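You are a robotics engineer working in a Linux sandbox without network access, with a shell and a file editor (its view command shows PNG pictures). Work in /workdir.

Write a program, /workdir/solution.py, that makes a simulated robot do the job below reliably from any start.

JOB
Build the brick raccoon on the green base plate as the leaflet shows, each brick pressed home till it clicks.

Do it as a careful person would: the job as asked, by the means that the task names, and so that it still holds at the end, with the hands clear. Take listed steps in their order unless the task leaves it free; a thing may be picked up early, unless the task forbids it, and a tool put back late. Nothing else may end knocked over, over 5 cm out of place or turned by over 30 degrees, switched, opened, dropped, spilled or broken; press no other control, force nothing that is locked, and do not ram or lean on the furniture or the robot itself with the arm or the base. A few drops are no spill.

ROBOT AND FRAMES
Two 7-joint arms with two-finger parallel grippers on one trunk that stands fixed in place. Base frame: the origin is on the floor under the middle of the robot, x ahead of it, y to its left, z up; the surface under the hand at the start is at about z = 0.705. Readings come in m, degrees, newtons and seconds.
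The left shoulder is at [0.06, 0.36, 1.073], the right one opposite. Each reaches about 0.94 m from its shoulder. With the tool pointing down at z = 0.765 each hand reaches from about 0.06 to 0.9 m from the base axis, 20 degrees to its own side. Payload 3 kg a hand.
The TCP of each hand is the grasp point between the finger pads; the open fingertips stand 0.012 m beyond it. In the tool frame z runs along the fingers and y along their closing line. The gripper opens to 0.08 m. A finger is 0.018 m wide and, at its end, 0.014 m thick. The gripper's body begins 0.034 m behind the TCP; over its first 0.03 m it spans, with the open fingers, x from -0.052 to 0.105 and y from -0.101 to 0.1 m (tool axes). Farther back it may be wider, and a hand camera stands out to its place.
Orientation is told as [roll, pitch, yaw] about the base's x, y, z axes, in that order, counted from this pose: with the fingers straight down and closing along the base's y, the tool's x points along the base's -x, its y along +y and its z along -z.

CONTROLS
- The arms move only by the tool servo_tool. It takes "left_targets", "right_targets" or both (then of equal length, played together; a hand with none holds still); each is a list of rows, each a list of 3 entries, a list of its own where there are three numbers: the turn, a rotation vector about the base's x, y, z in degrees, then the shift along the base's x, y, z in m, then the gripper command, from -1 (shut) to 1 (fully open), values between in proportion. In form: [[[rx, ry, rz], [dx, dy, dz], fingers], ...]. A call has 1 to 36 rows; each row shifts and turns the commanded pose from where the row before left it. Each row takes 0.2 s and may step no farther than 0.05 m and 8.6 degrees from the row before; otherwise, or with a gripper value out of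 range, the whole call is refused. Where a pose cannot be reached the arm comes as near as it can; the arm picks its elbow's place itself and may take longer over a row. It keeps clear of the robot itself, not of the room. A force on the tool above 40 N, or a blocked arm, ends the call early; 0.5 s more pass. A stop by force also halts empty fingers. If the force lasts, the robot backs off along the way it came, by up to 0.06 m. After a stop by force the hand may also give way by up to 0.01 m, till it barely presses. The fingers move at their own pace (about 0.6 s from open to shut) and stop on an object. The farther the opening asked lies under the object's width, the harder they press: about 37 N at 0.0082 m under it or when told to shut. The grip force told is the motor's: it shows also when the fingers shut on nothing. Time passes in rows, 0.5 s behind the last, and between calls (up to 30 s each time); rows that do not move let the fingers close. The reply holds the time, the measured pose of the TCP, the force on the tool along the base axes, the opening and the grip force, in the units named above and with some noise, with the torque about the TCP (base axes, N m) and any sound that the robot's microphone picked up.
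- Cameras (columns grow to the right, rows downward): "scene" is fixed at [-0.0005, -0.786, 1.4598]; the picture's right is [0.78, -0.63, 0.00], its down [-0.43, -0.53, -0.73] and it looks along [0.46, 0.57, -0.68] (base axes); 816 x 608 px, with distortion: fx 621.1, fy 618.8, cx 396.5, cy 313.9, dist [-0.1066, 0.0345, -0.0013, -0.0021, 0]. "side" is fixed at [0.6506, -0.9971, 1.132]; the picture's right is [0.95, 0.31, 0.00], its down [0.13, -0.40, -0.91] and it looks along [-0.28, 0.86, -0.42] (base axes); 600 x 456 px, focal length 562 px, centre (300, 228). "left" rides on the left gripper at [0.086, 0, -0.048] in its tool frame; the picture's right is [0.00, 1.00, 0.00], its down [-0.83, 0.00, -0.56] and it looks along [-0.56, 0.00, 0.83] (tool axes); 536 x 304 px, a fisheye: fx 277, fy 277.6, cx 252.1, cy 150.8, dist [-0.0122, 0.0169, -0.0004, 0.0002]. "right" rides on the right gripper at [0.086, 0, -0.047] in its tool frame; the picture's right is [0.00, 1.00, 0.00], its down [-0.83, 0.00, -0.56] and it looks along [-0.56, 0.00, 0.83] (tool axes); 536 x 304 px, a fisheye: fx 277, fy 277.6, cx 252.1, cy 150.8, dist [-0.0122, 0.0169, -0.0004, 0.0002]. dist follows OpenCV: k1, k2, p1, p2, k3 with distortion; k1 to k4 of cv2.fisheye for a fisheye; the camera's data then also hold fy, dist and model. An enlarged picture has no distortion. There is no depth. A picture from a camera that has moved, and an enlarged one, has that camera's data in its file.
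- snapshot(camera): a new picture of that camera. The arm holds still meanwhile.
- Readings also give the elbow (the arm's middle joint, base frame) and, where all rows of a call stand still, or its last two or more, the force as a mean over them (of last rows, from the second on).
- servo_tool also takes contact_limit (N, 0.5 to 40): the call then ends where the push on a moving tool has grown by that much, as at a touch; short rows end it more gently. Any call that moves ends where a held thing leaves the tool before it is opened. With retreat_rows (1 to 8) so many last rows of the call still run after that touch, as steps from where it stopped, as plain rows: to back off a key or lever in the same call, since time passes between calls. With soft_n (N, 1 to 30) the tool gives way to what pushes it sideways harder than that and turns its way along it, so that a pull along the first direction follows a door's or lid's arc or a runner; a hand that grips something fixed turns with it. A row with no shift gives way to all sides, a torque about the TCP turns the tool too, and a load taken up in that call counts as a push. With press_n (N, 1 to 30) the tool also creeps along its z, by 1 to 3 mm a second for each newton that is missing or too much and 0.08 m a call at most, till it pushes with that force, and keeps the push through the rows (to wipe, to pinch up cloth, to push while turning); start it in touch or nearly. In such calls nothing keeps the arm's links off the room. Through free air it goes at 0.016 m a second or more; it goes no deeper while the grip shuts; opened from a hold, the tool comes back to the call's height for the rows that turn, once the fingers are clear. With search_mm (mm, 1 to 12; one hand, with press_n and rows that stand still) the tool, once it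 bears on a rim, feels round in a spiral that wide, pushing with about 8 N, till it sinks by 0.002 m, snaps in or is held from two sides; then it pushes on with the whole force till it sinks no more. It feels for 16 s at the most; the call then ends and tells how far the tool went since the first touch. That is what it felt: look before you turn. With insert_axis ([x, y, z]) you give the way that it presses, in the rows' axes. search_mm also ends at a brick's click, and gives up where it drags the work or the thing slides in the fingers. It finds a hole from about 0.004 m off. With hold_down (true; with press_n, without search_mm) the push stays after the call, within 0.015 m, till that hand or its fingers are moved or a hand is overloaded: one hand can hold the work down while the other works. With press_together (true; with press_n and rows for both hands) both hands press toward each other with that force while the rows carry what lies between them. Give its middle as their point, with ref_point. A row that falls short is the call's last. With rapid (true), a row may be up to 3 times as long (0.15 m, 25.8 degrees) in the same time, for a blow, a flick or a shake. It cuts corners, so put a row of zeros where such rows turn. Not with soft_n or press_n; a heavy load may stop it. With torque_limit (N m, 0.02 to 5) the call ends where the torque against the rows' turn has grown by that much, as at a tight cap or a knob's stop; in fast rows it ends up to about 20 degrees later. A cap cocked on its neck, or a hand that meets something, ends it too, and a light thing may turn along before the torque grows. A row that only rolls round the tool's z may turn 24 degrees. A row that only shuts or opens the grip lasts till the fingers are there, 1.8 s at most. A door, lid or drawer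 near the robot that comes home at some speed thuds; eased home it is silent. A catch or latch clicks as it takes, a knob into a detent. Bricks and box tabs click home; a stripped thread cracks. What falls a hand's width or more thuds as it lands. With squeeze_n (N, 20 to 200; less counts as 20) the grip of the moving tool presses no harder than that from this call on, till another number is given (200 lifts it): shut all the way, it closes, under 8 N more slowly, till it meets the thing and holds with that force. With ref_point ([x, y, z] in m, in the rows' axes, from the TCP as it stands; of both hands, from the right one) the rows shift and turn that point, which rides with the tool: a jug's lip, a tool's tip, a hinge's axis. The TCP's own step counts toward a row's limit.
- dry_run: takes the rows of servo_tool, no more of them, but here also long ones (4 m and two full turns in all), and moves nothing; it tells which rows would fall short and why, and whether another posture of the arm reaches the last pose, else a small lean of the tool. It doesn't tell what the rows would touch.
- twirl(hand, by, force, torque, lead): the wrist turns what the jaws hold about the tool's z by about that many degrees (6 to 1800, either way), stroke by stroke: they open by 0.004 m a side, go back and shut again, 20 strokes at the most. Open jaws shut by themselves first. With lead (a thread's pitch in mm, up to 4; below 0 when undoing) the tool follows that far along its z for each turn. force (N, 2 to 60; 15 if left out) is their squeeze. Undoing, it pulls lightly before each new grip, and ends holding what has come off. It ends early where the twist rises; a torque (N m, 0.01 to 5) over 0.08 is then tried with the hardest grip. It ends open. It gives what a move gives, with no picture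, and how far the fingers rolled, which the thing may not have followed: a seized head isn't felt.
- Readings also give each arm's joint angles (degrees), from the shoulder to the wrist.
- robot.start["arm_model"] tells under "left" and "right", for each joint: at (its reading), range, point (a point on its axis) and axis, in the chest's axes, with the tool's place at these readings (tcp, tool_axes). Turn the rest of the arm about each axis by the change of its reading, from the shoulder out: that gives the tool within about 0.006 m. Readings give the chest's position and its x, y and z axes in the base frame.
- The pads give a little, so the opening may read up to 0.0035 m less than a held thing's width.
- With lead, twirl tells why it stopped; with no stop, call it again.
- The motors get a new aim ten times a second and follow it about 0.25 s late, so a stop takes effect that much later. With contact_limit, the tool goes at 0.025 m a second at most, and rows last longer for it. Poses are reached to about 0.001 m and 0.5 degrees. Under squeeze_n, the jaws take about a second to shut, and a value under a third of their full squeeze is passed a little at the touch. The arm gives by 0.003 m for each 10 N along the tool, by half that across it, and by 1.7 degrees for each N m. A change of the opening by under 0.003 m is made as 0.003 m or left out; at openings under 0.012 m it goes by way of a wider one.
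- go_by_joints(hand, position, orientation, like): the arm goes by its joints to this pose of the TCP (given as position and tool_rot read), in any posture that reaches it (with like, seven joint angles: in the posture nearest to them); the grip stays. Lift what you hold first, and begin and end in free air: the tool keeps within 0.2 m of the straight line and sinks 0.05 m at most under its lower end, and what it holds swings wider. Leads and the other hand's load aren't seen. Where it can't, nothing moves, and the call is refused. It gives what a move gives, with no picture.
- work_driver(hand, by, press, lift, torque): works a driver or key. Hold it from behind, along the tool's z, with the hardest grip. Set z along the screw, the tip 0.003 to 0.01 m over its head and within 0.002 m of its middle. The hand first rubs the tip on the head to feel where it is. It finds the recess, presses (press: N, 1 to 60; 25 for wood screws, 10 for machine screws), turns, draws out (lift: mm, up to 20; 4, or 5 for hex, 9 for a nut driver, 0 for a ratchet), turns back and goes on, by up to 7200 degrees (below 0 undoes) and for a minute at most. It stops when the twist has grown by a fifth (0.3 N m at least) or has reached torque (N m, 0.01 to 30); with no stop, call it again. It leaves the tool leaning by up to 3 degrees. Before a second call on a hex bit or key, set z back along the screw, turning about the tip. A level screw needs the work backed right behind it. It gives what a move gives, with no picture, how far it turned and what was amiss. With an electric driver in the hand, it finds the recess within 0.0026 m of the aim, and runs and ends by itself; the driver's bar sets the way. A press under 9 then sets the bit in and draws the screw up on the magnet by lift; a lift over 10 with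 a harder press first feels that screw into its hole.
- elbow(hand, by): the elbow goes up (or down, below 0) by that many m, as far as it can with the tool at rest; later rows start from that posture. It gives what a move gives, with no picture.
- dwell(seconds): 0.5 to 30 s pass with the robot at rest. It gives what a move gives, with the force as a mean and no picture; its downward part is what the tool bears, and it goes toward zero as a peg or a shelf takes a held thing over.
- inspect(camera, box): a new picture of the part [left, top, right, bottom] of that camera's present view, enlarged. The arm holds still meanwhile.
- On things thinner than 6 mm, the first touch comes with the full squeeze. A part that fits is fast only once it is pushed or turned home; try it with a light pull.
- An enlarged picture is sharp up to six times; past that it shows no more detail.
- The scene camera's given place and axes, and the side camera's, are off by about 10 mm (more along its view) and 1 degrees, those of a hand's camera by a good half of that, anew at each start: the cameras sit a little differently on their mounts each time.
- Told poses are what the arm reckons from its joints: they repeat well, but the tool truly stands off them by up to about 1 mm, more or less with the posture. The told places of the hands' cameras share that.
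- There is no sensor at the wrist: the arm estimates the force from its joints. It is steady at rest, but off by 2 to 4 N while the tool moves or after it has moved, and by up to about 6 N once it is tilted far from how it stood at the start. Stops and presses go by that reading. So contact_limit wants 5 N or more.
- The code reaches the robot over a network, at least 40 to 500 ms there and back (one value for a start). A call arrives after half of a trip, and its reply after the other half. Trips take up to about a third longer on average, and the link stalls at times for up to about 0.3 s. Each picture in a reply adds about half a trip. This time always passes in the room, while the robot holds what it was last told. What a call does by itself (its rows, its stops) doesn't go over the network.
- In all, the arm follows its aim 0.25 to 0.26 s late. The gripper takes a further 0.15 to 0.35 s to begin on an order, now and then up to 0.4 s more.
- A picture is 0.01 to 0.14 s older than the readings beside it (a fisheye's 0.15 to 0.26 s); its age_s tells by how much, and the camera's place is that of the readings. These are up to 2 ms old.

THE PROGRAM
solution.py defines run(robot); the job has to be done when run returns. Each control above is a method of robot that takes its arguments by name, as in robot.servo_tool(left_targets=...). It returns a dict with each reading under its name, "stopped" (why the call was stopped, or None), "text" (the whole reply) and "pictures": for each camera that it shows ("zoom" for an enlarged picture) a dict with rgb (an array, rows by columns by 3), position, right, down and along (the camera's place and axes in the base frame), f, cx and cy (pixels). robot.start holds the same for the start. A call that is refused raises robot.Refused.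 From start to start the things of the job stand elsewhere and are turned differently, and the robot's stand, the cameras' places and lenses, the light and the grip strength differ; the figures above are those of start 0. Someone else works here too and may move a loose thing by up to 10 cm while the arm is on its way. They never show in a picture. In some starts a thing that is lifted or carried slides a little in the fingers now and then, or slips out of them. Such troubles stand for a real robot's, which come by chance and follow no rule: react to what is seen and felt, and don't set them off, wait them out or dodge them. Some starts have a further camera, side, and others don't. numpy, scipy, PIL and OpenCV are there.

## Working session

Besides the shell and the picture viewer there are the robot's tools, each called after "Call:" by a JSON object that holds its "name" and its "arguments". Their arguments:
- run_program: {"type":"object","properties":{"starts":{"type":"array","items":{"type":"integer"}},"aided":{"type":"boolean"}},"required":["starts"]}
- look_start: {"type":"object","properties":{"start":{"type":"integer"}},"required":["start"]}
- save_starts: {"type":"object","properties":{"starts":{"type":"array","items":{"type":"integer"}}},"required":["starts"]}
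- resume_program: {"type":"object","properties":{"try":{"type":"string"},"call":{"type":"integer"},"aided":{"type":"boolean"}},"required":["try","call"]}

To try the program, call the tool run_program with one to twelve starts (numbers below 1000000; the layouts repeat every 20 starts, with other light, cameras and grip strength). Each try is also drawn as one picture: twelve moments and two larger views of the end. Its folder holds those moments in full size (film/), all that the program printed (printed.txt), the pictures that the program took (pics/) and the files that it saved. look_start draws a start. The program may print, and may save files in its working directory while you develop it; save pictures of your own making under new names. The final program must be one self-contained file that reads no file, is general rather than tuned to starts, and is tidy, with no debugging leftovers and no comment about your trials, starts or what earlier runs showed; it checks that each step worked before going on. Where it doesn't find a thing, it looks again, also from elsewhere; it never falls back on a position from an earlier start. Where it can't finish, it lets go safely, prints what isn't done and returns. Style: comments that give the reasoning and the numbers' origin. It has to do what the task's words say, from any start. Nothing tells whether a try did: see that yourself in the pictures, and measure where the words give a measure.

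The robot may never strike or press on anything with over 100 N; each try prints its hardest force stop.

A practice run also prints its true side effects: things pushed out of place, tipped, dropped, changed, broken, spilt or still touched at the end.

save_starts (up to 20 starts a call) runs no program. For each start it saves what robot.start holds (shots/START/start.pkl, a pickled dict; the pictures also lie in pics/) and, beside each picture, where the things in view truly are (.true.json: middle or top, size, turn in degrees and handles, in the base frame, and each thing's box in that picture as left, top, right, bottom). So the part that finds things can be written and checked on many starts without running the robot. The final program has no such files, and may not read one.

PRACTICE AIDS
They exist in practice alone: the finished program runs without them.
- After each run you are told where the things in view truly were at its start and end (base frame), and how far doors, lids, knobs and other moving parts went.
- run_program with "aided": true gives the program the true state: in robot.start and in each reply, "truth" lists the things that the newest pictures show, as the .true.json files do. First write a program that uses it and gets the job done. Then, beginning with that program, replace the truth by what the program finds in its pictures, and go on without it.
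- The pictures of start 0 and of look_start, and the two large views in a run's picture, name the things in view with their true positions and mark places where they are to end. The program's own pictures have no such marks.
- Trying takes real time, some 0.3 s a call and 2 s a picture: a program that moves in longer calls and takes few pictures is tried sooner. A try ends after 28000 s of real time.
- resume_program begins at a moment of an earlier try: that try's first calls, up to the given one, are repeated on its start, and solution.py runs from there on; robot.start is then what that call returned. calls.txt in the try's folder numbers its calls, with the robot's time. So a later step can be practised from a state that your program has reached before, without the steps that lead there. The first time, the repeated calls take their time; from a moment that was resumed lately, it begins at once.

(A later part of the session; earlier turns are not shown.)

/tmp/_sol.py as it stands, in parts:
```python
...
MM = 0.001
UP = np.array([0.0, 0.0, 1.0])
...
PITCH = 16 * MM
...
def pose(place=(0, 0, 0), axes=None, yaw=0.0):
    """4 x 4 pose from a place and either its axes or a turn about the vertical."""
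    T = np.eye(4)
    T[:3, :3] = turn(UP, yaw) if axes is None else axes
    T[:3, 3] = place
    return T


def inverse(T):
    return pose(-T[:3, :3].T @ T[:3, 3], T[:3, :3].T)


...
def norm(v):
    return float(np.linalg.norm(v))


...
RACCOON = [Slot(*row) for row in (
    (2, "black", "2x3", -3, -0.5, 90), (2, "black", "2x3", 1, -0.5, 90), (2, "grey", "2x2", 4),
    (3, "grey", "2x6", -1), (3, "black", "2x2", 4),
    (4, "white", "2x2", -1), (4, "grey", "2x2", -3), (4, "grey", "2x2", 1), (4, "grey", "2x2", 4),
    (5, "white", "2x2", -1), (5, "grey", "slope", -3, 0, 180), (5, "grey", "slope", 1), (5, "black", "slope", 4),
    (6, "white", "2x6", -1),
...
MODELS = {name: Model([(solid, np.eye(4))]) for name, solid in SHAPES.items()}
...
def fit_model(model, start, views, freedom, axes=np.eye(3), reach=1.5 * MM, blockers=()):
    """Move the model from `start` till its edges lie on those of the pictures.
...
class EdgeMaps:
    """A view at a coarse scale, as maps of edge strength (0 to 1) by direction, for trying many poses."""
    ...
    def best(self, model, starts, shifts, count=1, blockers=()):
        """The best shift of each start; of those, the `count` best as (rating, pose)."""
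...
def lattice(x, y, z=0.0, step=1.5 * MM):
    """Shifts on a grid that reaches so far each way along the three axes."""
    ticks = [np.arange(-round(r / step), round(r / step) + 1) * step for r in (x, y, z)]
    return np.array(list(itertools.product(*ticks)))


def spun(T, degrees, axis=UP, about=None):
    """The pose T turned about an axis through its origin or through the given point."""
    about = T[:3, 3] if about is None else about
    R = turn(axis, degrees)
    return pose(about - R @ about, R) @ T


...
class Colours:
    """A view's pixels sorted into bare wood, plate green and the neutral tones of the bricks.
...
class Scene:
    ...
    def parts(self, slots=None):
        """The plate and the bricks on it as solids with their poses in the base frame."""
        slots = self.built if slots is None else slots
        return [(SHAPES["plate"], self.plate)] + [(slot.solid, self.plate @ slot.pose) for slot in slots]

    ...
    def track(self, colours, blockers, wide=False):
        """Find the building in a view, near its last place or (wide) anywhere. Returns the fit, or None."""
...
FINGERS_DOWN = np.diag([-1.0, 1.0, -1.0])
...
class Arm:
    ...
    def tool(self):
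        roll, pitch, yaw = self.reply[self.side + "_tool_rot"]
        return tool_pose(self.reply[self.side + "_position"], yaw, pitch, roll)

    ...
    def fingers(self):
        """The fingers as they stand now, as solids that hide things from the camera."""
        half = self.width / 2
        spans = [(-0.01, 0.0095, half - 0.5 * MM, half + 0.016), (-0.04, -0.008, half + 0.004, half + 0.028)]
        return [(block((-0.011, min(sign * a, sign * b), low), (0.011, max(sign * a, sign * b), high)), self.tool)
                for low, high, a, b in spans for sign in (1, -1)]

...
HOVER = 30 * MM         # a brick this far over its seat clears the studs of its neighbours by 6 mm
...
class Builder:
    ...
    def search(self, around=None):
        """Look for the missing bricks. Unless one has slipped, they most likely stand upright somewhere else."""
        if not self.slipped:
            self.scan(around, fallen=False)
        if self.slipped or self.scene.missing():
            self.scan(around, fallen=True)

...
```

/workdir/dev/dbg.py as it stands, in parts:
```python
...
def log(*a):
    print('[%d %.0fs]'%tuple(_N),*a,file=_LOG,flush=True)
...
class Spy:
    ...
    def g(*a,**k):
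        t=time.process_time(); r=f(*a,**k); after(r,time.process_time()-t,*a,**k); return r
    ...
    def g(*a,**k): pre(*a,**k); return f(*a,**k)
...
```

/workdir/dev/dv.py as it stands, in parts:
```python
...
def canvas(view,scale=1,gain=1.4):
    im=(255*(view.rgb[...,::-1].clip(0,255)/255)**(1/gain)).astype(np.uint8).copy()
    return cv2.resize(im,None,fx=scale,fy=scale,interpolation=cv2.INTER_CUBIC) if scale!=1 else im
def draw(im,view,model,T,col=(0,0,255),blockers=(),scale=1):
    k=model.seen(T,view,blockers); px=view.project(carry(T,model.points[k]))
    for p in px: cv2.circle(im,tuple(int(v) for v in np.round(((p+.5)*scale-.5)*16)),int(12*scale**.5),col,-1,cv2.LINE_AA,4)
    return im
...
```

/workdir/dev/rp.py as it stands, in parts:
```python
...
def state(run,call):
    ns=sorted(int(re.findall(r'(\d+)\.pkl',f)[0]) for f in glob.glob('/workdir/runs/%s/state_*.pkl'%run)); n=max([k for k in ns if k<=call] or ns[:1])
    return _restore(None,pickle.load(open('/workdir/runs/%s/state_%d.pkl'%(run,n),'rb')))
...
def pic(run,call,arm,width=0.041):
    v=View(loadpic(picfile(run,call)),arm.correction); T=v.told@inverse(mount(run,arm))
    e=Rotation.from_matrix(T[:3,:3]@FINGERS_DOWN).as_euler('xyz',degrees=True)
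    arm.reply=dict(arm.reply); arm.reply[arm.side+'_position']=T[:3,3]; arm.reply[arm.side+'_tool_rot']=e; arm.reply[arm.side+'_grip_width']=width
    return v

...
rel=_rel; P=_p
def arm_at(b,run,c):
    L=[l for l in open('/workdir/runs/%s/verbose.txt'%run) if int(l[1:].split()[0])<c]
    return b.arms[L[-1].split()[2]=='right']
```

```bash
cd /workdir && cat src/20_vision.py src/22_search.py | sed -n 1,420p
```

```text
# ---- Fitting models to the edges in pictures

EDGE_CONTRAST = 0.8     # about three times what the grain alone gives in edge_profiles


def camera_pose(picture):
    """The camera's pose as told with a picture, its rounded axes made square again."""
    u, _, vt = np.linalg.svd(np.array([picture["right"], picture["down"], picture["along"]], float).T)
    return pose(picture["position"], u @ vt)


class View:
    """An enlarged (so undistorted) picture with the pose of its camera."""

    def __init__(self, picture, correction=None):
        self.told = camera_pose(picture)
        self.pose = self.told if correction is None else self.told @ correction
        self.f = picture["f"]
        self.centre = np.array([picture["cx"], picture["cy"]]) - 0.5    # pixel middles are whole numbers
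        self.rgb = picture["rgb"].astype(np.float32)

    @property
    def eye(self):
        return self.pose[:3, 3]

    def project(self, points):
        q = (np.asarray(points) - self.eye) @ self.pose[:3, :3]
        return self.centre + self.f * q[..., :2] / np.maximum(q[..., 2:], 1e-3)

    def on_level(self, pixels, z):
        """Where the pixels' rays meet the level plane at height z."""
        q = (np.asarray(pixels, float) - self.centre) / self.f
        rays = np.concatenate([q, np.ones_like(q[..., :1])], -1) @ self.pose[:3, :3].T
        return self.eye + rays * (z - self.eye[2]) / np.minimum(rays[..., 2:], -0.05)

    def pixel_size(self, point):
        return max((point - self.eye) @ self.pose[:3, 2], 0.02) / self.f

    def shows(self, pixels, margin=0):
        size = np.array(self.rgb.shape[1::-1])
        return ((pixels >= margin) & (pixels <= size - 1 - margin)).all(-1)

    def sample(self, image, pixels):
        """Values of an image of this view at any array of pixels."""
        grid = np.ascontiguousarray(pixels, np.float32)
        flat = grid.reshape(len(grid), -1, 2)
        values = cv2.remap(image, flat, None, cv2.INTER_LINEAR, borderMode=cv2.BORDER_REPLICATE)
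        return values.reshape(grid.shape[:-1] + image.shape[2:])

    def coarse(self, factor):
        """The same view with pixels so many times as large."""
        small = object.__new__(View)
        small.__dict__.update(self.__dict__)
        side = int(round(len(self.rgb) / max(factor, 1.0)))
        scale = side / len(self.rgb)
        small.rgb = cv2.resize(self.rgb, (side, side), interpolation=cv2.INTER_AREA)
        small.f, small.centre = self.f * scale, (self.centre + 0.5) * scale - 0.5
        return small


class Model:
    """Solids that are fixed to each other, as points on their edges and on the rims of their stud holes."""

    def __init__(self, parts, spacing=2.5 * MM, rim_points=12):
        self.parts = parts
        rows = []
        for index, (solid, T) in enumerate(parts):
            R = T[:3, :3]
            for i, j, face_a, face_b in solid.edges:
                start, along = solid.corners[i], solid.corners[j] - solid.corners[i]
                n = max(1, int(norm(along) / spacing))
                faces = R @ solid.normals[face_a], R @ solid.normals[face_b]
                rows += [(carry(T, start + along * (k + 1) / (n + 1)), R @ unit(along), *faces, index, -1)
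                         for k in range(n)]
            for number, stud in enumerate(solid.studs):
                for a in np.arange(rim_points) * 2 * np.pi / rim_points:
                    point = stud + HOLE_RADIUS * np.array([np.cos(a), np.sin(a), 0])
                    rows.append((carry(T, point), R @ (-np.sin(a), np.cos(a), 0), R[:, 2], R[:, 2], index, number))
        columns = [np.array(column) for column in zip(*rows)]
        buried = np.zeros(len(rows), bool)
        for index, (solid, T) in enumerate(parts):
            buried |= (solid.outside(carry(inverse(T), columns[0])) < -0.5 * MM) & (columns[4] != index)
        self.points, self.tangents, self.face_a, self.face_b, self.part, self.stud = (c[~buried] for c in columns)
        # A face seen under less than 7 degrees has its edges too near together to tell apart; a hole takes 17.
        self.least_slant = np.where(self.stud < 0, 0.12, 0.3)
        self.hull = np.vstack([carry(T, solid.hull) for solid, T in parts])
        self.middle = (self.hull.min(0) + self.hull.max(0)) / 2

    def seen(self, T, view, blockers=()):
        """Indices of the points that the view shows with the model at pose T."""
        eye = carry(inverse(T), view.eye)
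        sight = unit(eye - self.points)
        facing = np.maximum((sight * self.face_a).sum(1), (sight * self.face_b).sum(1)) > self.least_slant
        keep = np.flatnonzero(facing & view.shows(view.project(carry(T, self.points)), 4))
        others = [(solid, inverse(T) @ place, 1.0 * MM) for solid, place in blockers]
        for solid, place, margin in [(s, p, -0.05 * MM) for s, p in self.parts] + others:
            back = inverse(place)
            lifted = self.points[keep] + 0.3 * MM * sight[keep]
            keep = keep[~solid.hides(carry(back, lifted), carry(back, eye), margin)]
        return keep

    def trace(self, T, view, keep):
        """Places, pixels and picture normals of these points; on a hole's rim the normal points outward."""
        points = carry(T, self.points[keep])
        pixels = view.project(points)
        along = unit(view.project(points + 0.2 * MM * self.tangents[keep] @ T[:3, :3].T) - pixels)
        return points, pixels, np.stack([-along[:, 1], along[:, 0]], 1)


MODELS = {name: Model([(solid, np.eye(4))]) for name, solid in SHAPES.items()}


def edge_profiles(view, pixels, normals, holes, half, length):
    """How edge-like the picture is at each pixel's step along the normals, from -half to half.

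    Each profile is a mean over `length` pixels along the edge, which lifts black-on-black edges out of the
    grain. The contrast is taken against the root of the brightness, as the grain grows that way too.
    """
    across = np.arange(-half - 2, half + 3)[None, :, None, None] * normals[:, None, None]
    tangents = np.stack([normals[:, 1], -normals[:, 0]], 1) * np.where(holes, 0.45, 1.0)[:, None]
    along = np.linspace(-length / 2, length / 2, 7)[None, None, :, None] * tangents[:, None, None]
    line = view.sample(view.rgb, pixels[:, None, None] + across + along).mean(2)
    slope = (2 * (line[:, 3:-1] - line[:, 1:-3]) + line[:, 4:] - line[:, :-4]) / 3
    contrast = np.where(holes[:, None], slope.mean(2).clip(0), np.sqrt((slope ** 2).mean(2)))
    return contrast / np.sqrt(line[:, 2:-2].mean(2) + 8)


def strongest_edges(profiles):
    """The three highest peaks of each profile: their offsets in pixels and their strengths (0 to 1)."""
    before, middle, after = profiles[:, :-2], profiles[:, 1:-1], profiles[:, 2:]
    peaks = np.where((middle > before) & (middle >= after), middle, 0)
    shift = 0.5 * (after - before) / np.maximum(2 * middle - before - after, 1e-6)
    offsets = np.arange(middle.shape[1]) - middle.shape[1] // 2 + shift.clip(-0.5, 0.5)
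    best = np.argsort(-peaks, 1)[:, :3]
    height = np.take_along_axis(peaks, best, 1)
    return np.take_along_axis(offsets, best, 1), height ** 2 / (height ** 2 + EDGE_CONTRAST ** 2)


class Fit:
    """A model's pose after fitting, with how well the pictures bear each point out (0 to 1)."""

    def __init__(self, model, T, index, support):
        self.pose, self.support = T, support
        self.part, self.stud = model.part[index], model.stud[index]
        self.quality = float(support.mean()) if len(support) else 0.0

    def of(self, chosen):
        return float(self.support[chosen].mean()) if chosen.any() else 0.0


def fit_model(model, start, views, freedom, axes=np.eye(3), reach=1.5 * MM, blockers=()):
    """Move the model from `start` till its edges lie on those of the pictures.

    freedom: how far it may be off along (m) and about (degrees) the given axes. Each point is drawn to
    the edges near it, in a window that narrows from `reach` to about a pixel.
    """
    spread = np.concatenate([freedom[:3], np.radians(freedom[3:])])
    pivot, total, T = carry(start, model.middle), np.zeros(6), start
    index, support = np.zeros(0, int), np.zeros(0)
    for window in (reach, reach / 2, reach / 4, 0):
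        blocks = []
        for view in views:
            size = view.pixel_size(pivot)
            if window and window < size:
                continue
            view = view.coarse(window / size / 5)
            size = view.pixel_size(pivot)
            keep = model.seen(T, view, blockers)
            if len(keep) < 8:
                continue
            points, pixels, normals = model.trace(T, view, keep)
            half = int(max(window, 0.5 * MM) / size) + 3
            profiles = edge_profiles(view, pixels, normals, model.stud[keep] >= 0, half, max(2.5 * MM / size, 4))
            offsets, strengths = strongest_edges(profiles)
            moves = [np.tile(a, (len(points), 1)) for a in axes.T] + [np.cross(a, points - pivot) for a in axes.T]
            slopes = np.stack([((view.project(points + 1e-5 * m) - pixels) * normals).sum(1) / 1e-5 for m in moves], 1)
            blocks.append((keep, offsets * size, strengths, slopes * size, np.full(len(keep), max(size, 0.15 * MM))))
        if not blocks:
            continue
        index, offsets, strengths, slopes, grain = (np.concatenate(b) for b in zip(*blocks))
        step = np.zeros(6)
        for share in (0.7, 0.6, 0.5, 0.4, 0.3, 0.25):
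            width = np.maximum(window * share, grain)[:, None]
            pull = strengths * np.exp(-0.5 * ((offsets - (slopes @ step)[:, None]) / width) ** 2)
            target = (pull ** 2 * offsets).sum(1) / np.maximum((pull ** 2).sum(1), 1e-12)
            # Neighbouring points err together, so each counts for a ninth of a measurement.
            weight = pull.max(1) / (3 * grain) ** 2
            normal = slopes.T @ (slopes * weight[:, None]) + np.diag(spread ** -2.0)
            step = np.linalg.solve(normal, slopes.T @ (weight * target) - total / spread ** 2)
        total = total + step
        R = cv2.Rodrigues(axes @ total[3:])[0]
        T = pose(pivot + axes @ total[:3] - R @ pivot, R) @ start
        miss = (offsets - (slopes @ step)[:, None]) / np.maximum(1.2 * grain, 0.3 * MM)[:, None]
        support = (strengths * np.exp(-0.5 * miss ** 2)).max(1)
    return Fit(model, T, index, support)


class EdgeMaps:
    """A view at a coarse scale, as maps of edge strength (0 to 1) by direction, for trying many poses."""

    BINS = 16

    def __init__(self, view, point, size=0.7 * MM):
        self.view = view.coarse(size / view.pixel_size(point))
        image = cv2.GaussianBlur(self.view.rgb, (0, 0), 0.7)
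        gain = 1 / np.sqrt(image.mean(2, keepdims=True) + 8)
        gx, gy = (cv2.Sobel(image, cv2.CV_32F, a, 1 - a) * gain / 3 for a in (1, 0))
        lines, rims = [], []
        for a in np.arange(self.BINS) * 2 * np.pi / self.BINS:
            across, along = gx * np.cos(a) + gy * np.sin(a), gy * np.cos(a) - gx * np.sin(a)
            stray = np.sqrt((along ** 2).mean(2))
            lines.append(np.sqrt((across ** 2).mean(2)) - stray)
            rims.append(across.mean(2) - stray)
        maps = np.array(lines + rims, np.float32).clip(0) ** 2
        maps = maps / (maps + EDGE_CONTRAST ** 2)
        self.maps = np.array([0.5 * (m + cv2.dilate(m, np.ones((3, 3)))) for m in maps])
        self.maps[:, [0, -1], :] = self.maps[:, :, [0, -1]] = 0.3

    @classmethod
    def layer(cls, down, right, holes):
        """Which map goes with an edge's normal in the picture."""
        return np.round(np.arctan2(down, right) * cls.BINS / (2 * np.pi)).astype(int) % cls.BINS + cls.BINS * holes

    def rate(self, model, T, shifts, blockers=()):
        """Mean edge strength on the model at pose T moved by each of the shifts."""
        view, side = self.view, self.maps.shape[1]
        keep = model.seen(T, view, blockers)
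        if len(keep) < 12:
            return np.zeros(len(shifts))
        keep = keep[::1 + len(keep) // 300]
        points, _, normals = model.trace(T, view, keep)
        bins = self.layer(normals[:, 1], normals[:, 0], model.stud[keep] >= 0)
        R = view.pose[:3, :3]
        q = ((points - view.eye) @ R).T.astype(np.float32)[:, None, :] + (shifts @ R).T.astype(np.float32)[:, :, None]
        u, v = ((q[k] / q[2] * view.f + view.centre[k] + 0.5).astype(np.int32).clip(0, side - 1) for k in (0, 1))
        return self.maps.ravel()[(bins * side + v) * side + u].mean(1)

    def best(self, model, starts, shifts, count=1, blockers=()):
        """The best shift of each start; of those, the `count` best as (rating, pose)."""
        found = []
        for T in starts:
            ratings = self.rate(model, T, shifts, blockers)
            found.append((float(ratings.max()), pose(shifts[ratings.argmax()]) @ T))
        return sorted(found, key=lambda item: -item[0])[:count]


def lattice(x, y, z=0.0, step=1.5 * MM):
    """Shifts on a grid that reaches so far each way along the three axes."""
    ticks = [np.arange(-round(r / step), round(r / step) + 1) * step for r in (x, y, z)]
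    return np.array(list(itertools.product(*ticks)))


def spun(T, degrees, axis=UP, about=None):
    """The pose T turned about an axis through its origin or through the given point."""
    about = T[:3, 3] if about is None else about
    R = turn(axis, degrees)
    return pose(about - R @ about, R) @ T


# ---- Finding the plate, and calibrating a camera on it

def is_green(r, g, b):
    """The plate has about twice as much green as red; wood and bricks have no more green than red."""
    return (g > 1.35 * r) & (g > 1.2 * b)


def green_patches(view):
    """Outlines of the patches in the plate's green, largest first."""
    mask = is_green(*cv2.GaussianBlur(view.rgb, (0, 0), 1.5).transpose(2, 0, 1) + 4).astype(np.uint8)
    mask = cv2.morphologyEx(mask, cv2.MORPH_OPEN, np.ones((3, 3)))
    outlines = cv2.findContours(mask, cv2.RETR_EXTERNAL, cv2.CHAIN_APPROX_NONE)[0]
    return [o[:, 0].astype(float) for o in sorted(outlines, key=cv2.contourArea, reverse=True) if len(o) > 60]


def box_round(points):
    """Middle, length, width and heading of the smallest level rectangle round the points."""
    (x, y), (a, b), angle = cv2.minAreaRect((points[:, :2] / MM).astype(np.float32))
    return np.array([x, y]) * MM, max(a, b) * MM, min(a, b) * MM, angle + (90 if b > a else 0)


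def find_bare_plate(view, table):
    """The empty plate in one view, whose camera may still be off by 15 mm; None if it isn't there."""
    model = MODELS["plate"]
    for outline in green_patches(view)[:3]:
        middle, length, width, heading = box_round(view.on_level(outline, table + PLATE_HEIGHT))
        scale = 16 * PITCH / (length + width - 3 * MM)     # the studs and the rim widen the patch a little
        if not (0.8 < scale < 1.25 and 1.3 < length / width < 2.0):
            continue
        top = view.eye + scale * (np.append(middle, table + PLATE_HEIGHT) - view.eye)
        start = pose(top - PLATE_HEIGHT * UP, yaw=heading)
        starts = [spun(start, a) for a in (-3, -1.5, 0, 1.5, 3)]
        sight = unit(top - view.eye)
        shifts = np.vstack([lattice(6 * MM, 6 * MM) + sight * d * MM for d in (-9, -6, -3, 0, 3, 6, 9)])
        start = EdgeMaps(view, top).best(model, starts, shifts)[0][1]
        fit = fit_model(model, start, [view], [0.01, 0.01, 0.01, 1.5, 1.5, 3], reach=2 * MM)
        if fit.quality > 0.5:
            return fit
    return None


def solve_mount(views, plates):
    """The camera's true seat on the hand: the one with which all views put the plate in one place.

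    Returns the correction of the told camera pose, the plate's pose and the remaining miss.
    """
    marks = np.array([(x, y, PLATE_HEIGHT) for x in (-0.04, 0.04) for y in (-0.04, 0.04)])
    plates = [T if T[:3, 0] @ plates[0][:3, 0] > 0 else T @ pose(yaw=180) for T in plates]
    seen = [carry(inverse(view.pose) @ T, marks) for view, T in zip(views, plates)]

    def unpack(x):
        return pose(x[:3], cv2.Rodrigues(x[3:6])[0]), pose(x[6:9], yaw=np.degrees(x[9]))

    def misses(x):
        correction, plate = unpack(x)
        gaps = [carry(view.told @ correction, points) - carry(plate, marks) for view, points in zip(views, seen)]
        return np.concatenate([np.ravel(gaps) / (0.3 * MM), x[:3] / (8 * MM), x[3:6] / np.radians(1)])

    first = np.concatenate([np.zeros(6), plates[0][:3, 3], [np.radians(yaw_of(plates[0]))]])
    result = least_squares(misses, first, loss="soft_l1", x_scale=1e-3)
    return (*unpack(result.x), float(np.sqrt(np.mean(result.fun[:-6] ** 2))) * 0.3 * MM)
```

```bash
cd /workdir && grep -h "track {}" runs/051_start33*/log.txt | head -5; tail -40 runs/051_start331/printed.txt; ls dev; cat dev/dv.py dev/ed.py mk.sh
```

```text
[48 129s]   track {} ('q 0.87', '(0.6589 0.0219 0.7054 y152.7)', 'tilt', [0.1, -0.08], 'last 0.87') cpu 0.2
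[50 131s]   track {} ('q 0.81', '(0.6588 0.0221 0.7057 y152.8)', 'tilt', [0.04, -0.04], 'last 0.81') cpu 0.2
[61 144s]   track {} ('q 0.82', '(0.6600 0.0235 0.7051 y152.6)', 'tilt', [0.06, -0.1], 'last 0.77') cpu 0.3
[68 162s]   track {} ('q 0.83', '(0.6602 0.0232 0.7056 y152.6)', 'tilt', [0.03, -0.13], 'last 0.66') cpu 0.2
[70 164s]   track {} ('q 0.82', '(0.6601 0.0234 0.7057 y152.6)', 'tilt', [0.03, -0.05], 'last 0.43') cpu 0.1
Not finished: the plate was not found again.
Not built: step 7: black 2x2 at stud +1.
Not built: step 8: grey 2x6 at stud -1.
Not built: step 9: black slope at stud -3.
Not built: step 9: black slope at stud +1.
creep.py
dbg.py
dr.py
dv.py
e1.py
e2.py
e3.py
e4.py
e5.py
e6.py
e7.py
e_lost.py
e_one.py
e_pop.py
e_push.py
e_slip.py
e_two.py
ed.py
exp_drop.py
explib.py
lat.py
mont.py
res.py
rp.py
s8.sh
show.sh
ss.sh
stats.py
sum.py
sv.py
t1.py
t10.py
t11.py
t12.py
t13.py
t2.py
t3.py
t4.py
t5.py
t6.py
t7.py
t8.py
t9.py
t_aside.py
t_aside2.py
t_resc.py
t_stray.py
t_syn.py
t_top.py
z1.py
z2.py
import sys,glob,pickle,json,time
sys.path.insert(0,'/workdir/dev')
def load(upto=99):
    src=''.join(open(f).read() for f in sorted(glob.glob('/workdir/src/*.py')) if int(f.split('/')[-1][:2])<=upto)
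    open('/tmp/_sol.py','w').write(src)
    return compile(src,'/tmp/_sol.py','exec')
exec(load())
from mont import mont
np.set_printoptions(precision=4,suppress=True,linewidth=160)
def canvas(view,scale=1,gain=1.4):
    im=(255*(view.rgb[...,::-1].clip(0,255)/255)**(1/gain)).astype(np.uint8).copy()
    return cv2.resize(im,None,fx=scale,fy=scale,interpolation=cv2.INTER_CUBIC) if scale!=1 else im
def draw(im,view,model,T,col=(0,0,255),blockers=(),scale=1):
    k=model.seen(T,view,blockers); px=view.project(carry(T,model.points[k]))
    for p in px: cv2.circle(im,tuple(int(v) for v in np.round(((p+.5)*scale-.5)*16)),int(12*scale**.5),col,-1,cv2.LINE_AA,4)
    return im
def loadpic(path):
    p=json.load(open(path.replace('.png','.json'))); p['rgb']=cv2.imread(path)[...,::-1].copy(); return p
def sub(path,a,b,count=1):
    t=open(path).read(); assert a in t,(path,a[:60]); open(path,'w').write(t.replace(a,b,count))
def between(path,a,b,new):
    t=open(path).read(); i=t.index(a); j=t.index(b,i) if b else len(t); open(path,'w').write(t[:i]+new+t[j:])
A='/workdir/src/40_arm.py'; P='/workdir/src/50_plan.py'; B='/workdir/src/60_build.py'; S='/workdir/src/30_scene.py'; D='/workdir/dev/dbg.py'
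#!/bin/bash
cd /workdir; cat src/*.py "$@" > solution.py; python -c "import ast;ast.parse(open('solution.py').read())" && wc -l solution.py
```

```bash
cd /workdir && cat > dev/t_alias.py <<'E'
import sys; sys.path.insert(0,'/workdir/dev')
from rp import *
def cases(run):
    L=open('/workdir/runs/%s/log.txt'%run).read().split('\n'); first=False
    for i,l in enumerate(L):
        if '== FILL' in l: first=True
        if first and 'held q' in l and 'track {}' in L[i+1] and 'None' not in L[i+1]:
            first=False; c=int(l[1:].split()[0]); b=state(run,c); arm=arm_at(b,run,c); v=pic(run,c,arm,0.031)
            m=re.search(r"\((\S+) (\S+) (\S+) y(\S+)\)",L[i+1]); x,y,z,a=map(float,m.groups())
            b.scene.plate=pose((x,y,b.scene.table),yaw=a); slot=RACCOON[len(b.scene.built)]
            bl=arm.fingers()+[(slot.solid,pose(HOVER*UP)@b.scene.plate@slot.pose)]
            yield c,b,Colours(v),bl
if __name__=='__main__':
  for run in sys.argv[1:]:
    for c,b,col,bl in cases(run):
        sc=b.scene; T=sc.plate.copy(); t=time.time(); f=sc.track(col,bl); t=time.time()-t; out=[]
        for dx,dy in ((1,0),(-1,0),(2,0),(-2,0),(3,0),(-3,0),(4,0),(-4,0),(0,1),(0,-1),(1,1)):
            sc.plate=T@pose((dx*PITCH+.002,dy*PITCH-.003,0)); g=sc.track(col,bl)
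            out.append('  . ' if g is None else ' ok ' if norm((g.pose-T)[:2,3])<.003 else '%.2f'%g.quality)
        print(run,c,len(sc.built),'true %.2f'%(f.quality if f else 0),' '.join(out),'%.2fs'%t,flush=True)
E
cd dev; (python t_alias.py 051_start331 051_start332 > /tmp/a1.txt &  python t_alias.py 051_start333 051_start334 > /tmp/a2.txt; wait); cat /tmp/a1.txt /tmp/a2.txt
```

```text
051_start331 43 0 true 0.83   .    .    .    .    .  0.58   .  0.58   .    .    .  0.19s
051_start331 67 1 true 0.85 0.88   .  0.89   .  0.86   .  0.80   .    .    .    .  0.24s
051_start331 88 2 true 0.86   .   ok    .    .  0.70   .  0.70   .   ok    .    .  0.11s
051_start331 111 3 true 0.84   .  0.73 0.77 0.65 0.78 0.73 0.81 0.85  ok    .    .  0.20s
051_start331 137 4 true 0.88   .    .  0.58   .  0.58   .  0.55   .   ok    .    .  0.15s
051_start331 161 5 true 0.81 0.60 0.71   .  0.69 0.56 0.68 0.58 0.70  ok    .  0.60 0.26s
051_start331 181 6 true 0.81   .   ok  0.57   .  0.56   .  0.55 0.52  ok    .    .  0.28s
051_start331 202 7 true 0.83 0.65  ok  0.59 0.56 0.68 0.66 0.63 0.58   .    .    .  0.42s
051_start331 222 8 true 0.83   .  0.61   .  0.56   .  0.56   .    .   ok    .    .  0.47s
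051_start331 251 9 true 0.77 0.65  ok    .  0.58   .  0.57   .  0.57   .    .    .  0.30s
051_start331 282 10 true 0.76   .   ok    .    .    .    .    .    .   ok    .    .  0.39s
051_start331 315 11 true 0.80 0.59 0.61   .    .    .    .    .    .   ok    .    .  0.31s
051_start331 336 12 true 0.84 0.55  ok    .    .    .    .    .    .   ok    .  0.55 0.22s
051_start331 354 13 true 0.74 0.65  ok  0.59 0.64 0.62 0.68 0.54 0.68   .    .    .  0.35s
051_start331 388 14 true 0.75 0.53 0.75   .  0.73   .  0.68   .  0.59  ok    .    .  0.61s
051_start331 412 15 true 0.73   .    .    .    .    .  0.52   .  0.52  ok    .    .  0.69s
051_start331 430 16 true 0.82 0.62 0.60   .    .    .    .    .    .    .    .    .  0.51s
051_start332 54 0 true 0.88   .   ok    .    .    .  0.60   .  0.58   .    .    .  0.17s
051_start332 77 1 true 0.81 0.72   .  0.70   .    .    .    .    .  0.75   .  0.63 0.14s
051_start332 108 2 true 0.80   .    .    .    .    .    .    .    .    .    .    .  0.18s
051_start332 130 3 true 0.83 0.76 0.66 0.66 0.75 0.73 0.64 0.84   .    .    .    .  0.18s
051_start332 152 4 true 0.80   .    .    .  0.57   .  0.52   .  0.63  ok    .    .  0.29s
051_start332 185 5 true 0.82 0.60 0.73   .  0.71 0.57 0.70 0.57 0.70  ok    .  0.60 0.29s
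051_start332 207 6 true 0.81   .   ok    .    .  0.56   .  0.56 0.51  ok    .    .  0.34s
051_start332 232 7 true 0.82 0.68 0.61 0.56 0.53   .    .    .    .    .    .    .  0.40s
051_start332 262 8 true 0.82   .    .    .  0.55   .  0.51   .  0.54  ok    .    .  0.46s
051_start332 282 9 true 0.75 0.64 0.57 0.64 0.58   .  0.55   .    .    .    .    .  0.41s
051_start332 302 10 true 0.78   .   ok    .    .    .    .  0.52 0.50  ok    .    .  0.61s
051_start332 321 11 true 0.77 0.58 0.50 0.51   .  0.63 0.55 0.57   .    .    .    .  0.58s
051_start332 344 12 true 0.82 0.54   .    .    .    .    .    .    .   ok    .    .  0.35s
051_start332 361 13 true 0.72 0.63  ok  0.55 0.64 0.61 0.59 0.53   .    .    .    .  0.53s
051_start332 386 14 true 0.74 0.69 0.52 0.68   .  0.66   .  0.66   .    .    .    .  0.64s
051_start332 409 15 true 0.85 0.53 0.55   .    .  0.56   .  0.74   .   ok    .    .  0.33s
051_start332 429 16 true 0.75 0.53  ok    .    .  0.53   .  0.52   .    .    .    .  0.75s
051_start332 450 17 true 0.67 0.62  ok  0.62   .  0.56 0.52 0.58   .    .    .    .  0.74s
051_start332 519 18 true 0.82 0.74 0.68 0.73   .  0.69   .  0.61   .    .    .  0.74 0.41s
051_start332 553 19 true 0.77 0.56  ok  0.54   .  0.57   .  0.53   .    .    .    .  0.62s
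051_start333 45 0 true 0.88   .    .    .    .    .  0.63   .  0.61 0.76   .    .  0.21s
051_start333 68 1 true 0.85 0.73   .  0.66   .  0.69   .    .    .   ok    .  0.58 0.23s
051_start333 92 2 true 0.89   .    .    .    .    .    .    .    .   ok    .    .  0.18s
051_start333 114 3 true 0.80 0.74 0.60 0.61 0.72 0.72 0.56 0.83   .   ok    .  0.74 0.16s
051_start333 141 4 true 0.85   .    .    .  0.52   .  0.51   .    .   ok    .    .  0.22s
051_start333 179 5 true 0.84 0.62 0.73   .  0.70 0.55 0.70 0.59 0.71  ok    .  0.62 0.26s
051_start333 199 6 true 0.83   .    .    .    .  0.54   .  0.55 0.50  ok    .    .  0.28s
051_start333 222 7 true 0.86 0.66 0.57 0.58 0.55 0.68 0.68 0.63 0.57  ok    .  0.66 0.42s
051_start333 241 8 true 0.84   .    .    .  0.54   .  0.52   .    .   ok    .    .  0.49s
051_start333 275 9 true 0.79 0.56 0.65   .  0.64   .  0.61 0.52 0.63  ok    .  0.56 0.54s
051_start333 295 10 true 0.83 0.52 0.54   .    .    .    .    .    .   ok    .  0.52 0.36s
051_start333 386 11 true 0.82 0.61   .    .    .    .    .    .    .   ok    .  0.61 0.40s
051_start333 403 12 true 0.85 0.53   .    .    .    .    .    .    .   ok    .  0.53 0.22s
051_start333 425 13 true 0.73 0.59   .    .  0.57 0.55 0.59 0.52   .   ok    .  0.59 0.35s
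051_start333 463 14 true 0.79 0.54 0.74   .  0.74   .  0.69   .  0.61  ok    .  0.54 0.61s
051_start333 498 15 true 0.78   .    .    .    .    .  0.50   .  0.55  ok    .    .  0.70s
051_start333 531 16 true 0.82 0.55   .    .    .  0.58 0.51 0.57   .   ok    .  0.55 0.60s
051_start333 552 17 true 0.73   .  0.68   .  0.68   .  0.66   .  0.70  ok    .    .  0.67s
051_start333 609 18 true 0.90 0.85 0.81 0.82   .  0.76   .  0.62   .   ok    .  0.86 0.50s
051_start333 632 19 true 0.77 0.52   .    .    .  0.54   .  0.53   .   ok    .    .  0.59s
051_start334 45 0 true 0.92 0.92 0.90 0.88 0.90   .  0.90   .  0.82   .    .    .  0.12s
051_start334 68 1 true 0.79 0.68   .  0.57   .  0.64   .    .    .    .    .    .  0.22s
051_start334 91 2 true 0.80   .    .    .    .    .    .    .    .   ok    .    .  0.25s
051_start334 111 3 true 0.81 0.74 0.64 0.63 0.71 0.70 0.64 0.83   .    .    .  0.74 0.27s
051_start334 138 4 true 0.81   .    .    .    .    .  0.50   .    .   ok    .    .  0.34s
051_start334 156 5 true 0.72   .   ok    .    .    .    .    .    .   ok    .    .  0.38s
051_start334 179 6 true 0.77   .   ok    .    .    .    .  0.54   .   ok    .    .  0.45s
051_start334 210 7 true 0.81 0.64 0.55 0.56 0.53 0.67 0.63 0.62 0.53  ok    .    .  0.39s
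051_start334 242 8 true 0.80   .    .    .  0.51   .    .    .  0.51  ok   ok    .  0.40s
051_start334 261 9 true 0.77 0.54  ok  0.61   .  0.52   .  0.53   .    .    .  0.54 0.53s
051_start334 282 10 true 0.76   .   ok    .    .    .    .  0.53   .   ok    .    .  0.59s
051_start334 303 11 true 0.79 0.61 0.56 0.52 0.54 0.66 0.59 0.58 0.52  ok    .    .  0.43s
051_start334 324 12 true 0.83 0.53  ok    .    .    .    .    .    .   ok    .  0.52 0.37s
051_start334 385 13 true 0.70   .  0.61   .  0.52   .  0.55   .  0.57  ok    .    .  0.59s
051_start334 417 14 true 0.71 0.53  ok  0.53   .    .    .    .    .    .    .    .  0.60s
051_start334 437 15 true 0.74   .  0.54   .  0.54   .  0.53   .  0.52  ok    .    .  0.71s
051_start334 457 16 true 0.76 0.53  ok    .    .  0.53   .  0.51   .   ok    .  0.52 0.55s
051_start334 493 17 true 0.68 0.65  ok  0.63   .  0.59   .  0.58   .    .    .    .  0.44s
051_start334 565 18 true 0.73   .  0.53   .  0.57   .  0.60   .  0.61  ok    .    .  0.72s
051_start334 598 19 true 0.82 0.56 0.65   .  0.65   .  0.58   .    .   ok    .    .  0.49s
```

```bash
cd /workdir && cat > /tmp/v1.py <<'E'
import sys; sys.path.insert(0,'/workdir/dev')
from rp import *
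run='051_start331'
ims=[]
for c in (434,441,446):
    b=state(run,c); arm=arm_at(b,run,c); v=pic(run,c,arm,0.031); im=canvas(v)
    draw(im,v,b.scene.model,b.scene.plate)
    ims.append(cv2.resize(im,(600,600)))
    if c==446:
        T=b.scene.plate; b.scene.plate=T@pose((PITCH,0,0)); slot=RACCOON[16]
        f=b.scene.track(Colours(v),arm.fingers()+[(slot.solid,pose(HOVER*UP)@T@slot.pose)]); print(f.quality,P(f.pose),P(T),rel(inverse(T)@f.pose))
cv2.imwrite('/workdir/view/a.png',np.hstack(ims))
E
cd dev && python /tmp/v1.py; sed -n '432,446p' /workdir/runs/051_start331/calls.txt | cut -c1-700; grep -l "FOUND building" /workdir/runs/*/log.txt | wc -l;  cat /workdir/src/50_plan.py | sed -n '/def route/,/^    def [a-z]*(/p' | head -70
```

```text
0.7810212955693231 (0.7299 0.0161 0.7049 y30.8) (0.7148 0.0075 0.7049 y31.4) [17.35 -0.52  0.04] mm rot [-0.11  0.12 -0.58]
432 760.3 s inspect
433 763.9 s servo_tool
434 764.1 s inspect
435 766.9 s servo_tool
436 768.4 s servo_tool
437 769.8 s servo_tool
438 775.1 s servo_tool
439 776.6 s elbow
440 781.3 s servo_tool
441 781.5 s inspect
442 784.4 s servo_tool
443 786.4 s servo_tool
444 788.6 s servo_tool
445 792.7 s servo_tool
446 792.9 s inspect
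3
    def route(self, arm, goal, load):
        """Poses of a way to the goal that keeps as low as the things on the table allow.

        load: points of what the hand holds, in the tool frame. The hand turns on the way, or before it sets out,
        or short of the goal, whichever keeps it lowest.
        """
        scene, start = self.scene, arm.aim
        points = np.vstack([hand_points(round(max(arm.width, arm.opening), 3)), load])
        boxes = scene.boxes()
        short = pose(unit((arm.shoulder - goal[:3, 3]) * [1, 1, 0]) * 0.07) @ goal
        ways = []
        for stops in ([goal], [pose(start[:3, 3], goal[:3, :3]), goal], [short, goal]):
            way = [start]
            for stop in stops:
                way += arm.between(way[-1], stop, 0.035)
            heights = []
            for T in way:
                hand = carry(T, points)
                # With a leaning hand this high, the wrist passes over everything.
                lacking = [scene.table + (0.2 if leans(T) else 0.035) - hand[:, 2].min(), 0.0]
                for group, beside, over in ((boxes, 0.02, 5 * MM), (scene.clutter, 0.0, 0.0)):
                    lacking.append((group[:, 5] + over - hand[:, 2:])[level_gaps(hand, group) < beside].max(initial=0))
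                heights.append(T[2, 3] + max(lacking))
            # Each height is reached a step early, and by a ramp of 0.03 m a step.
            count = np.arange(len(way))
            heights = (np.array(heights) - 0.03 * (np.abs(count - count[:, None]) - 1).clip(0)).max(1)
            raised = [pose(np.append(T[:2, 3], z), T[:3, :3]) for T, z in zip(way, heights)]
            ways.append((heights.max() + 0.002 * len(way), raised))
        way = min(ways, key=lambda item: item[0])[1]
        return arm.between(start, way[0], 0.035) + way[1:] + arm.between(way[-1], goal, 0.035)
```

View /workdir/view/a.png

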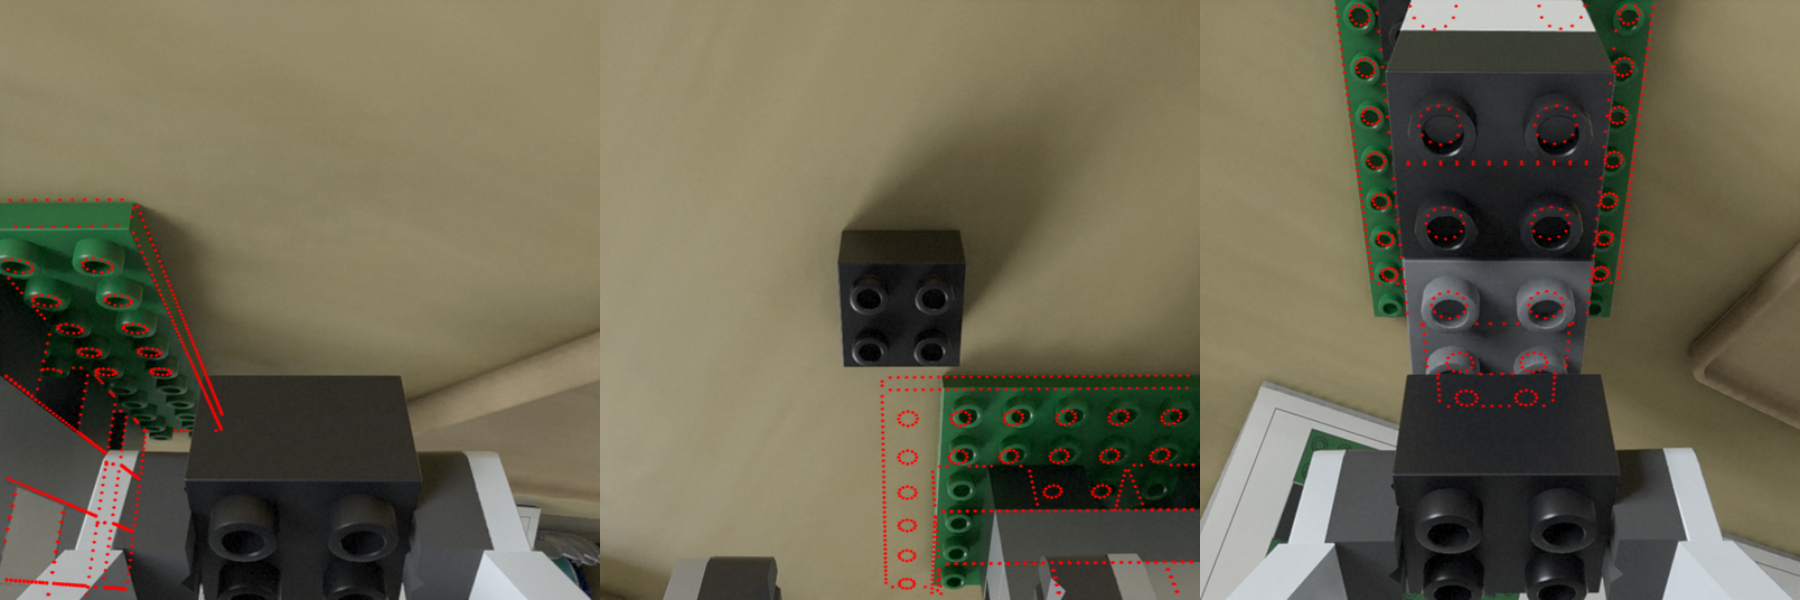

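```bash
cd /workdir && for f in $(grep -l "FOUND building" runs/*/log.txt); do echo $f; grep -n "FOUND building" $f | head -3; n=$(grep -n "FOUND building" $f | head -1 | cut -d: -f1); head -$n $f | grep "track" | tail -5 | cut -c1-150; done
cat > /tmp/v2.py <<'E'
import sys; sys.path.insert(0,'/workdir/dev')
from rp import *
run='051_start331'; c=432
b=state(run,c); arm=arm_at(b,run,c); v=pic(run,c,arm,0.031)
exp=arm.tool@inverse(pose((0,0,.0195),FINGERS_DOWN))
T=b.scene.plate@RACCOON[16].pose
exp=min([exp@pose(yaw=a) for a in (0,90,180,270)],key=lambda E:norm(E[:3,:3]-T[:3,:3]))
model=MODELS['2x2']; axes=arm.tool[:3,:3]; bl=arm.fingers()+b.scene.parts()
starts = [spun(exp, a, axes[:, 1], arm.tool[:3, 3]) for a in (0, -4, 4, -8, 8, -13, 13, -19, 19, -26, 26)]
found = EdgeMaps(v, arm.tool[:3, 3], 0.45 * MM).best(model, starts, lattice(12 * MM, 0, 10 * MM, MM) @ axes.T, 3, bl)
ims=[]
for s in [exp]+[T for _,T in found]:
    f=fit_model(model,s,[v],[3 * MM, 0.7 * MM, 3 * MM, 0.1, 3, 0.2], axes, blockers=bl)
    print('%.2f'%f.quality,len(f.support),rel(inverse(arm.tool)@f.pose@inverse(exp)@arm.tool))
    ims.append(cv2.resize(draw(canvas(v,gain=2),v,model,f.pose,blockers=bl),(450,450)))
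cv2.imwrite('/workdir/view/a.png',np.hstack(ims))
E
cd dev; python /tmp/v2.py; cd ..; grep -h "held q" runs/0[345]*/log.txt | awk '{gsub(/[][]/," "); r=$(NF-3); if (r>5||r<-5) print}' | head -50
```

```text
runs/041_start307/log.txt
30:[87 168s] FOUND building (0.6562 0.1073 0.7042 y169.3)
[47 123s]   track {} ('q 0.89', '(0.6550 0.1088 0.7040 y169.3)', 'tilt', [0.03, 0.02], 'last 0.89') cpu 0.2
[49 125s]   track {} ('q 0.93', '(0.6549 0.1088 0.7039 y169.3)', 'tilt', [-0.02, 0.03], 'last 0.93') cpu 0.1
[64 141s]   track {} ('q 0.67', '(0.6546 0.1089 0.7039 y169.4)', 'tilt', [0.02, -0.02], 'last 0.16') cpu 0.2
[76 155s]   track {} ('q 0.67', '(0.6552 0.1087 0.7050 y169.3)', 'tilt', [-0.0, -0.05], 'last 0.15') cpu 0.1
[87 168s]   track {} ('q 0.76', '(0.6562 0.1073 0.7034 y169.3)', 'tilt', [0.01, 0.01], 'last 0.65') cpu 0.9
runs/041_start309/log.txt
27:[60 147s] FOUND building (0.6789 0.0818 0.7049 y169.0)
31:[64 161s] FOUND building (0.6788 0.0817 0.7049 y168.9)
35:[68 175s] FOUND building (0.6790 0.0818 0.7049 y168.9)
[54 134s]   track {} ('q 0.83', '(0.6796 0.0815 0.7054 y168.9)', 'tilt', [-0.14, 0.01], 'last 0.83') cpu 0.2
[56 136s]   track {} ('q 0.79', '(0.6795 0.0812 0.7050 y168.9)', 'tilt', [-0.11, -0.05], 'last 0.79') cpu 0.3
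[58 140s]   track {} None cpu 0.1
[60 147s]   track {} ('q 0.81', '(0.6789 0.0818 0.7044 y169.0)', 'tilt', [0.04, -0.02], 'last 0.81') cpu 0.9
runs/050_start329/log.txt
25:[57 138s] FOUND building (0.7449 0.0924 0.7053 y168.8)
[55 132s]   track {} None cpu 0.2
[57 138s]   track {} None cpu 0.7
[57 138s]   track {'wide': True} ('q 0.90', '(0.7449 0.0924 0.7049 y168.8)', 'tilt', [0.0, -0.05], 'last 0.90') cpu 1.7
0.82 46 [-0.37  0.13 -0.51] mm rot [-0.   -0.89  0.  ]
0.90 16 [-1.74  0.1   8.18] mm rot [-0.   25.94  0.  ]
0.80 49 [-0.68  0.15 -0.31] mm rot [-0.    0.63  0.01]
0.79 46 [-1.2   0.11 -0.06] mm rot [-0.    0.09  0.01]
 244 392s    held q 0.93  -0.03 -0.16  7.65  mm rot   0.   25.87 -0.01  cpu 0.2
 248 398s    held q 0.80   3.33  0.06 -7.17  mm rot    0.   -26.13   0.    cpu 0.2
 54 134s    held q 0.46  -11.65   0.06  -4.4   mm rot  -0.   12.52  0.01  cpu 0.2
 56 136s    held q 0.95  -11.88   0.     6.17  mm rot  -0.   18.92  0.01  cpu 0.3
 336 596s    held q 0.89   1.58 -0.21  7.07  mm rot   0.   26.02 -0.01  cpu 0.1
 338 602s    held q 0.82   0.79 -0.09 -6.8   mm rot    0.   -24.57  -0.    cpu 0.1
 171 303s    held q 0.77  -0.17  0.12  5.46  mm rot  -0.   18.84  0.    cpu 0.1
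 173 306s    held q 0.75   1.86 -0.32 -5.2   mm rot   -0.   -18.36   0.    cpu 0.1
 185 326s    held q 0.80  -1.72  0.15  8.97  mm rot  -0.   25.92  0.    cpu 0.2
 187 329s    held q 0.73   5.21 -0.41 -7.05  mm rot   -0.   -26.45  -0.    cpu 0.1
 199 349s    held q 0.86   0.08 -0.04  7.63  mm rot  -0.   26.02  0.    cpu 0.1
 202 354s    held q 0.74   1.95 -0.41 -6.21  mm rot   -0.   -24.56   0.01  cpu 0.1
 214 374s    held q 0.85   0.16 -0.02  7.66  mm rot  -0. 26.  0.  cpu 0.1
 216 378s    held q 0.71   1.97 -0.2  -6.31  mm rot   -0.   -24.47   0.01  cpu 0.1
 229 399s    held q 0.82  -0.98 -0.03  8.3   mm rot  -0.   25.92  0.    cpu 0.2
 232 404s    held q 0.72   4.05 -0.43 -6.74  mm rot   -0.   -26.42   0.01  cpu 0.1
 244 423s    held q 0.82  -0.08 -0.13  7.68  mm rot  -0.  25.9 -0.   cpu 0.1
 432 760s    held q 0.91  -0.68  0.13  7.88  mm rot  -0.   25.94  0.01  cpu 0.2
 434 764s    held q 0.83   2.87 -0.03 -6.94  mm rot   -0.   -25.34  -0.    cpu 0.2
```

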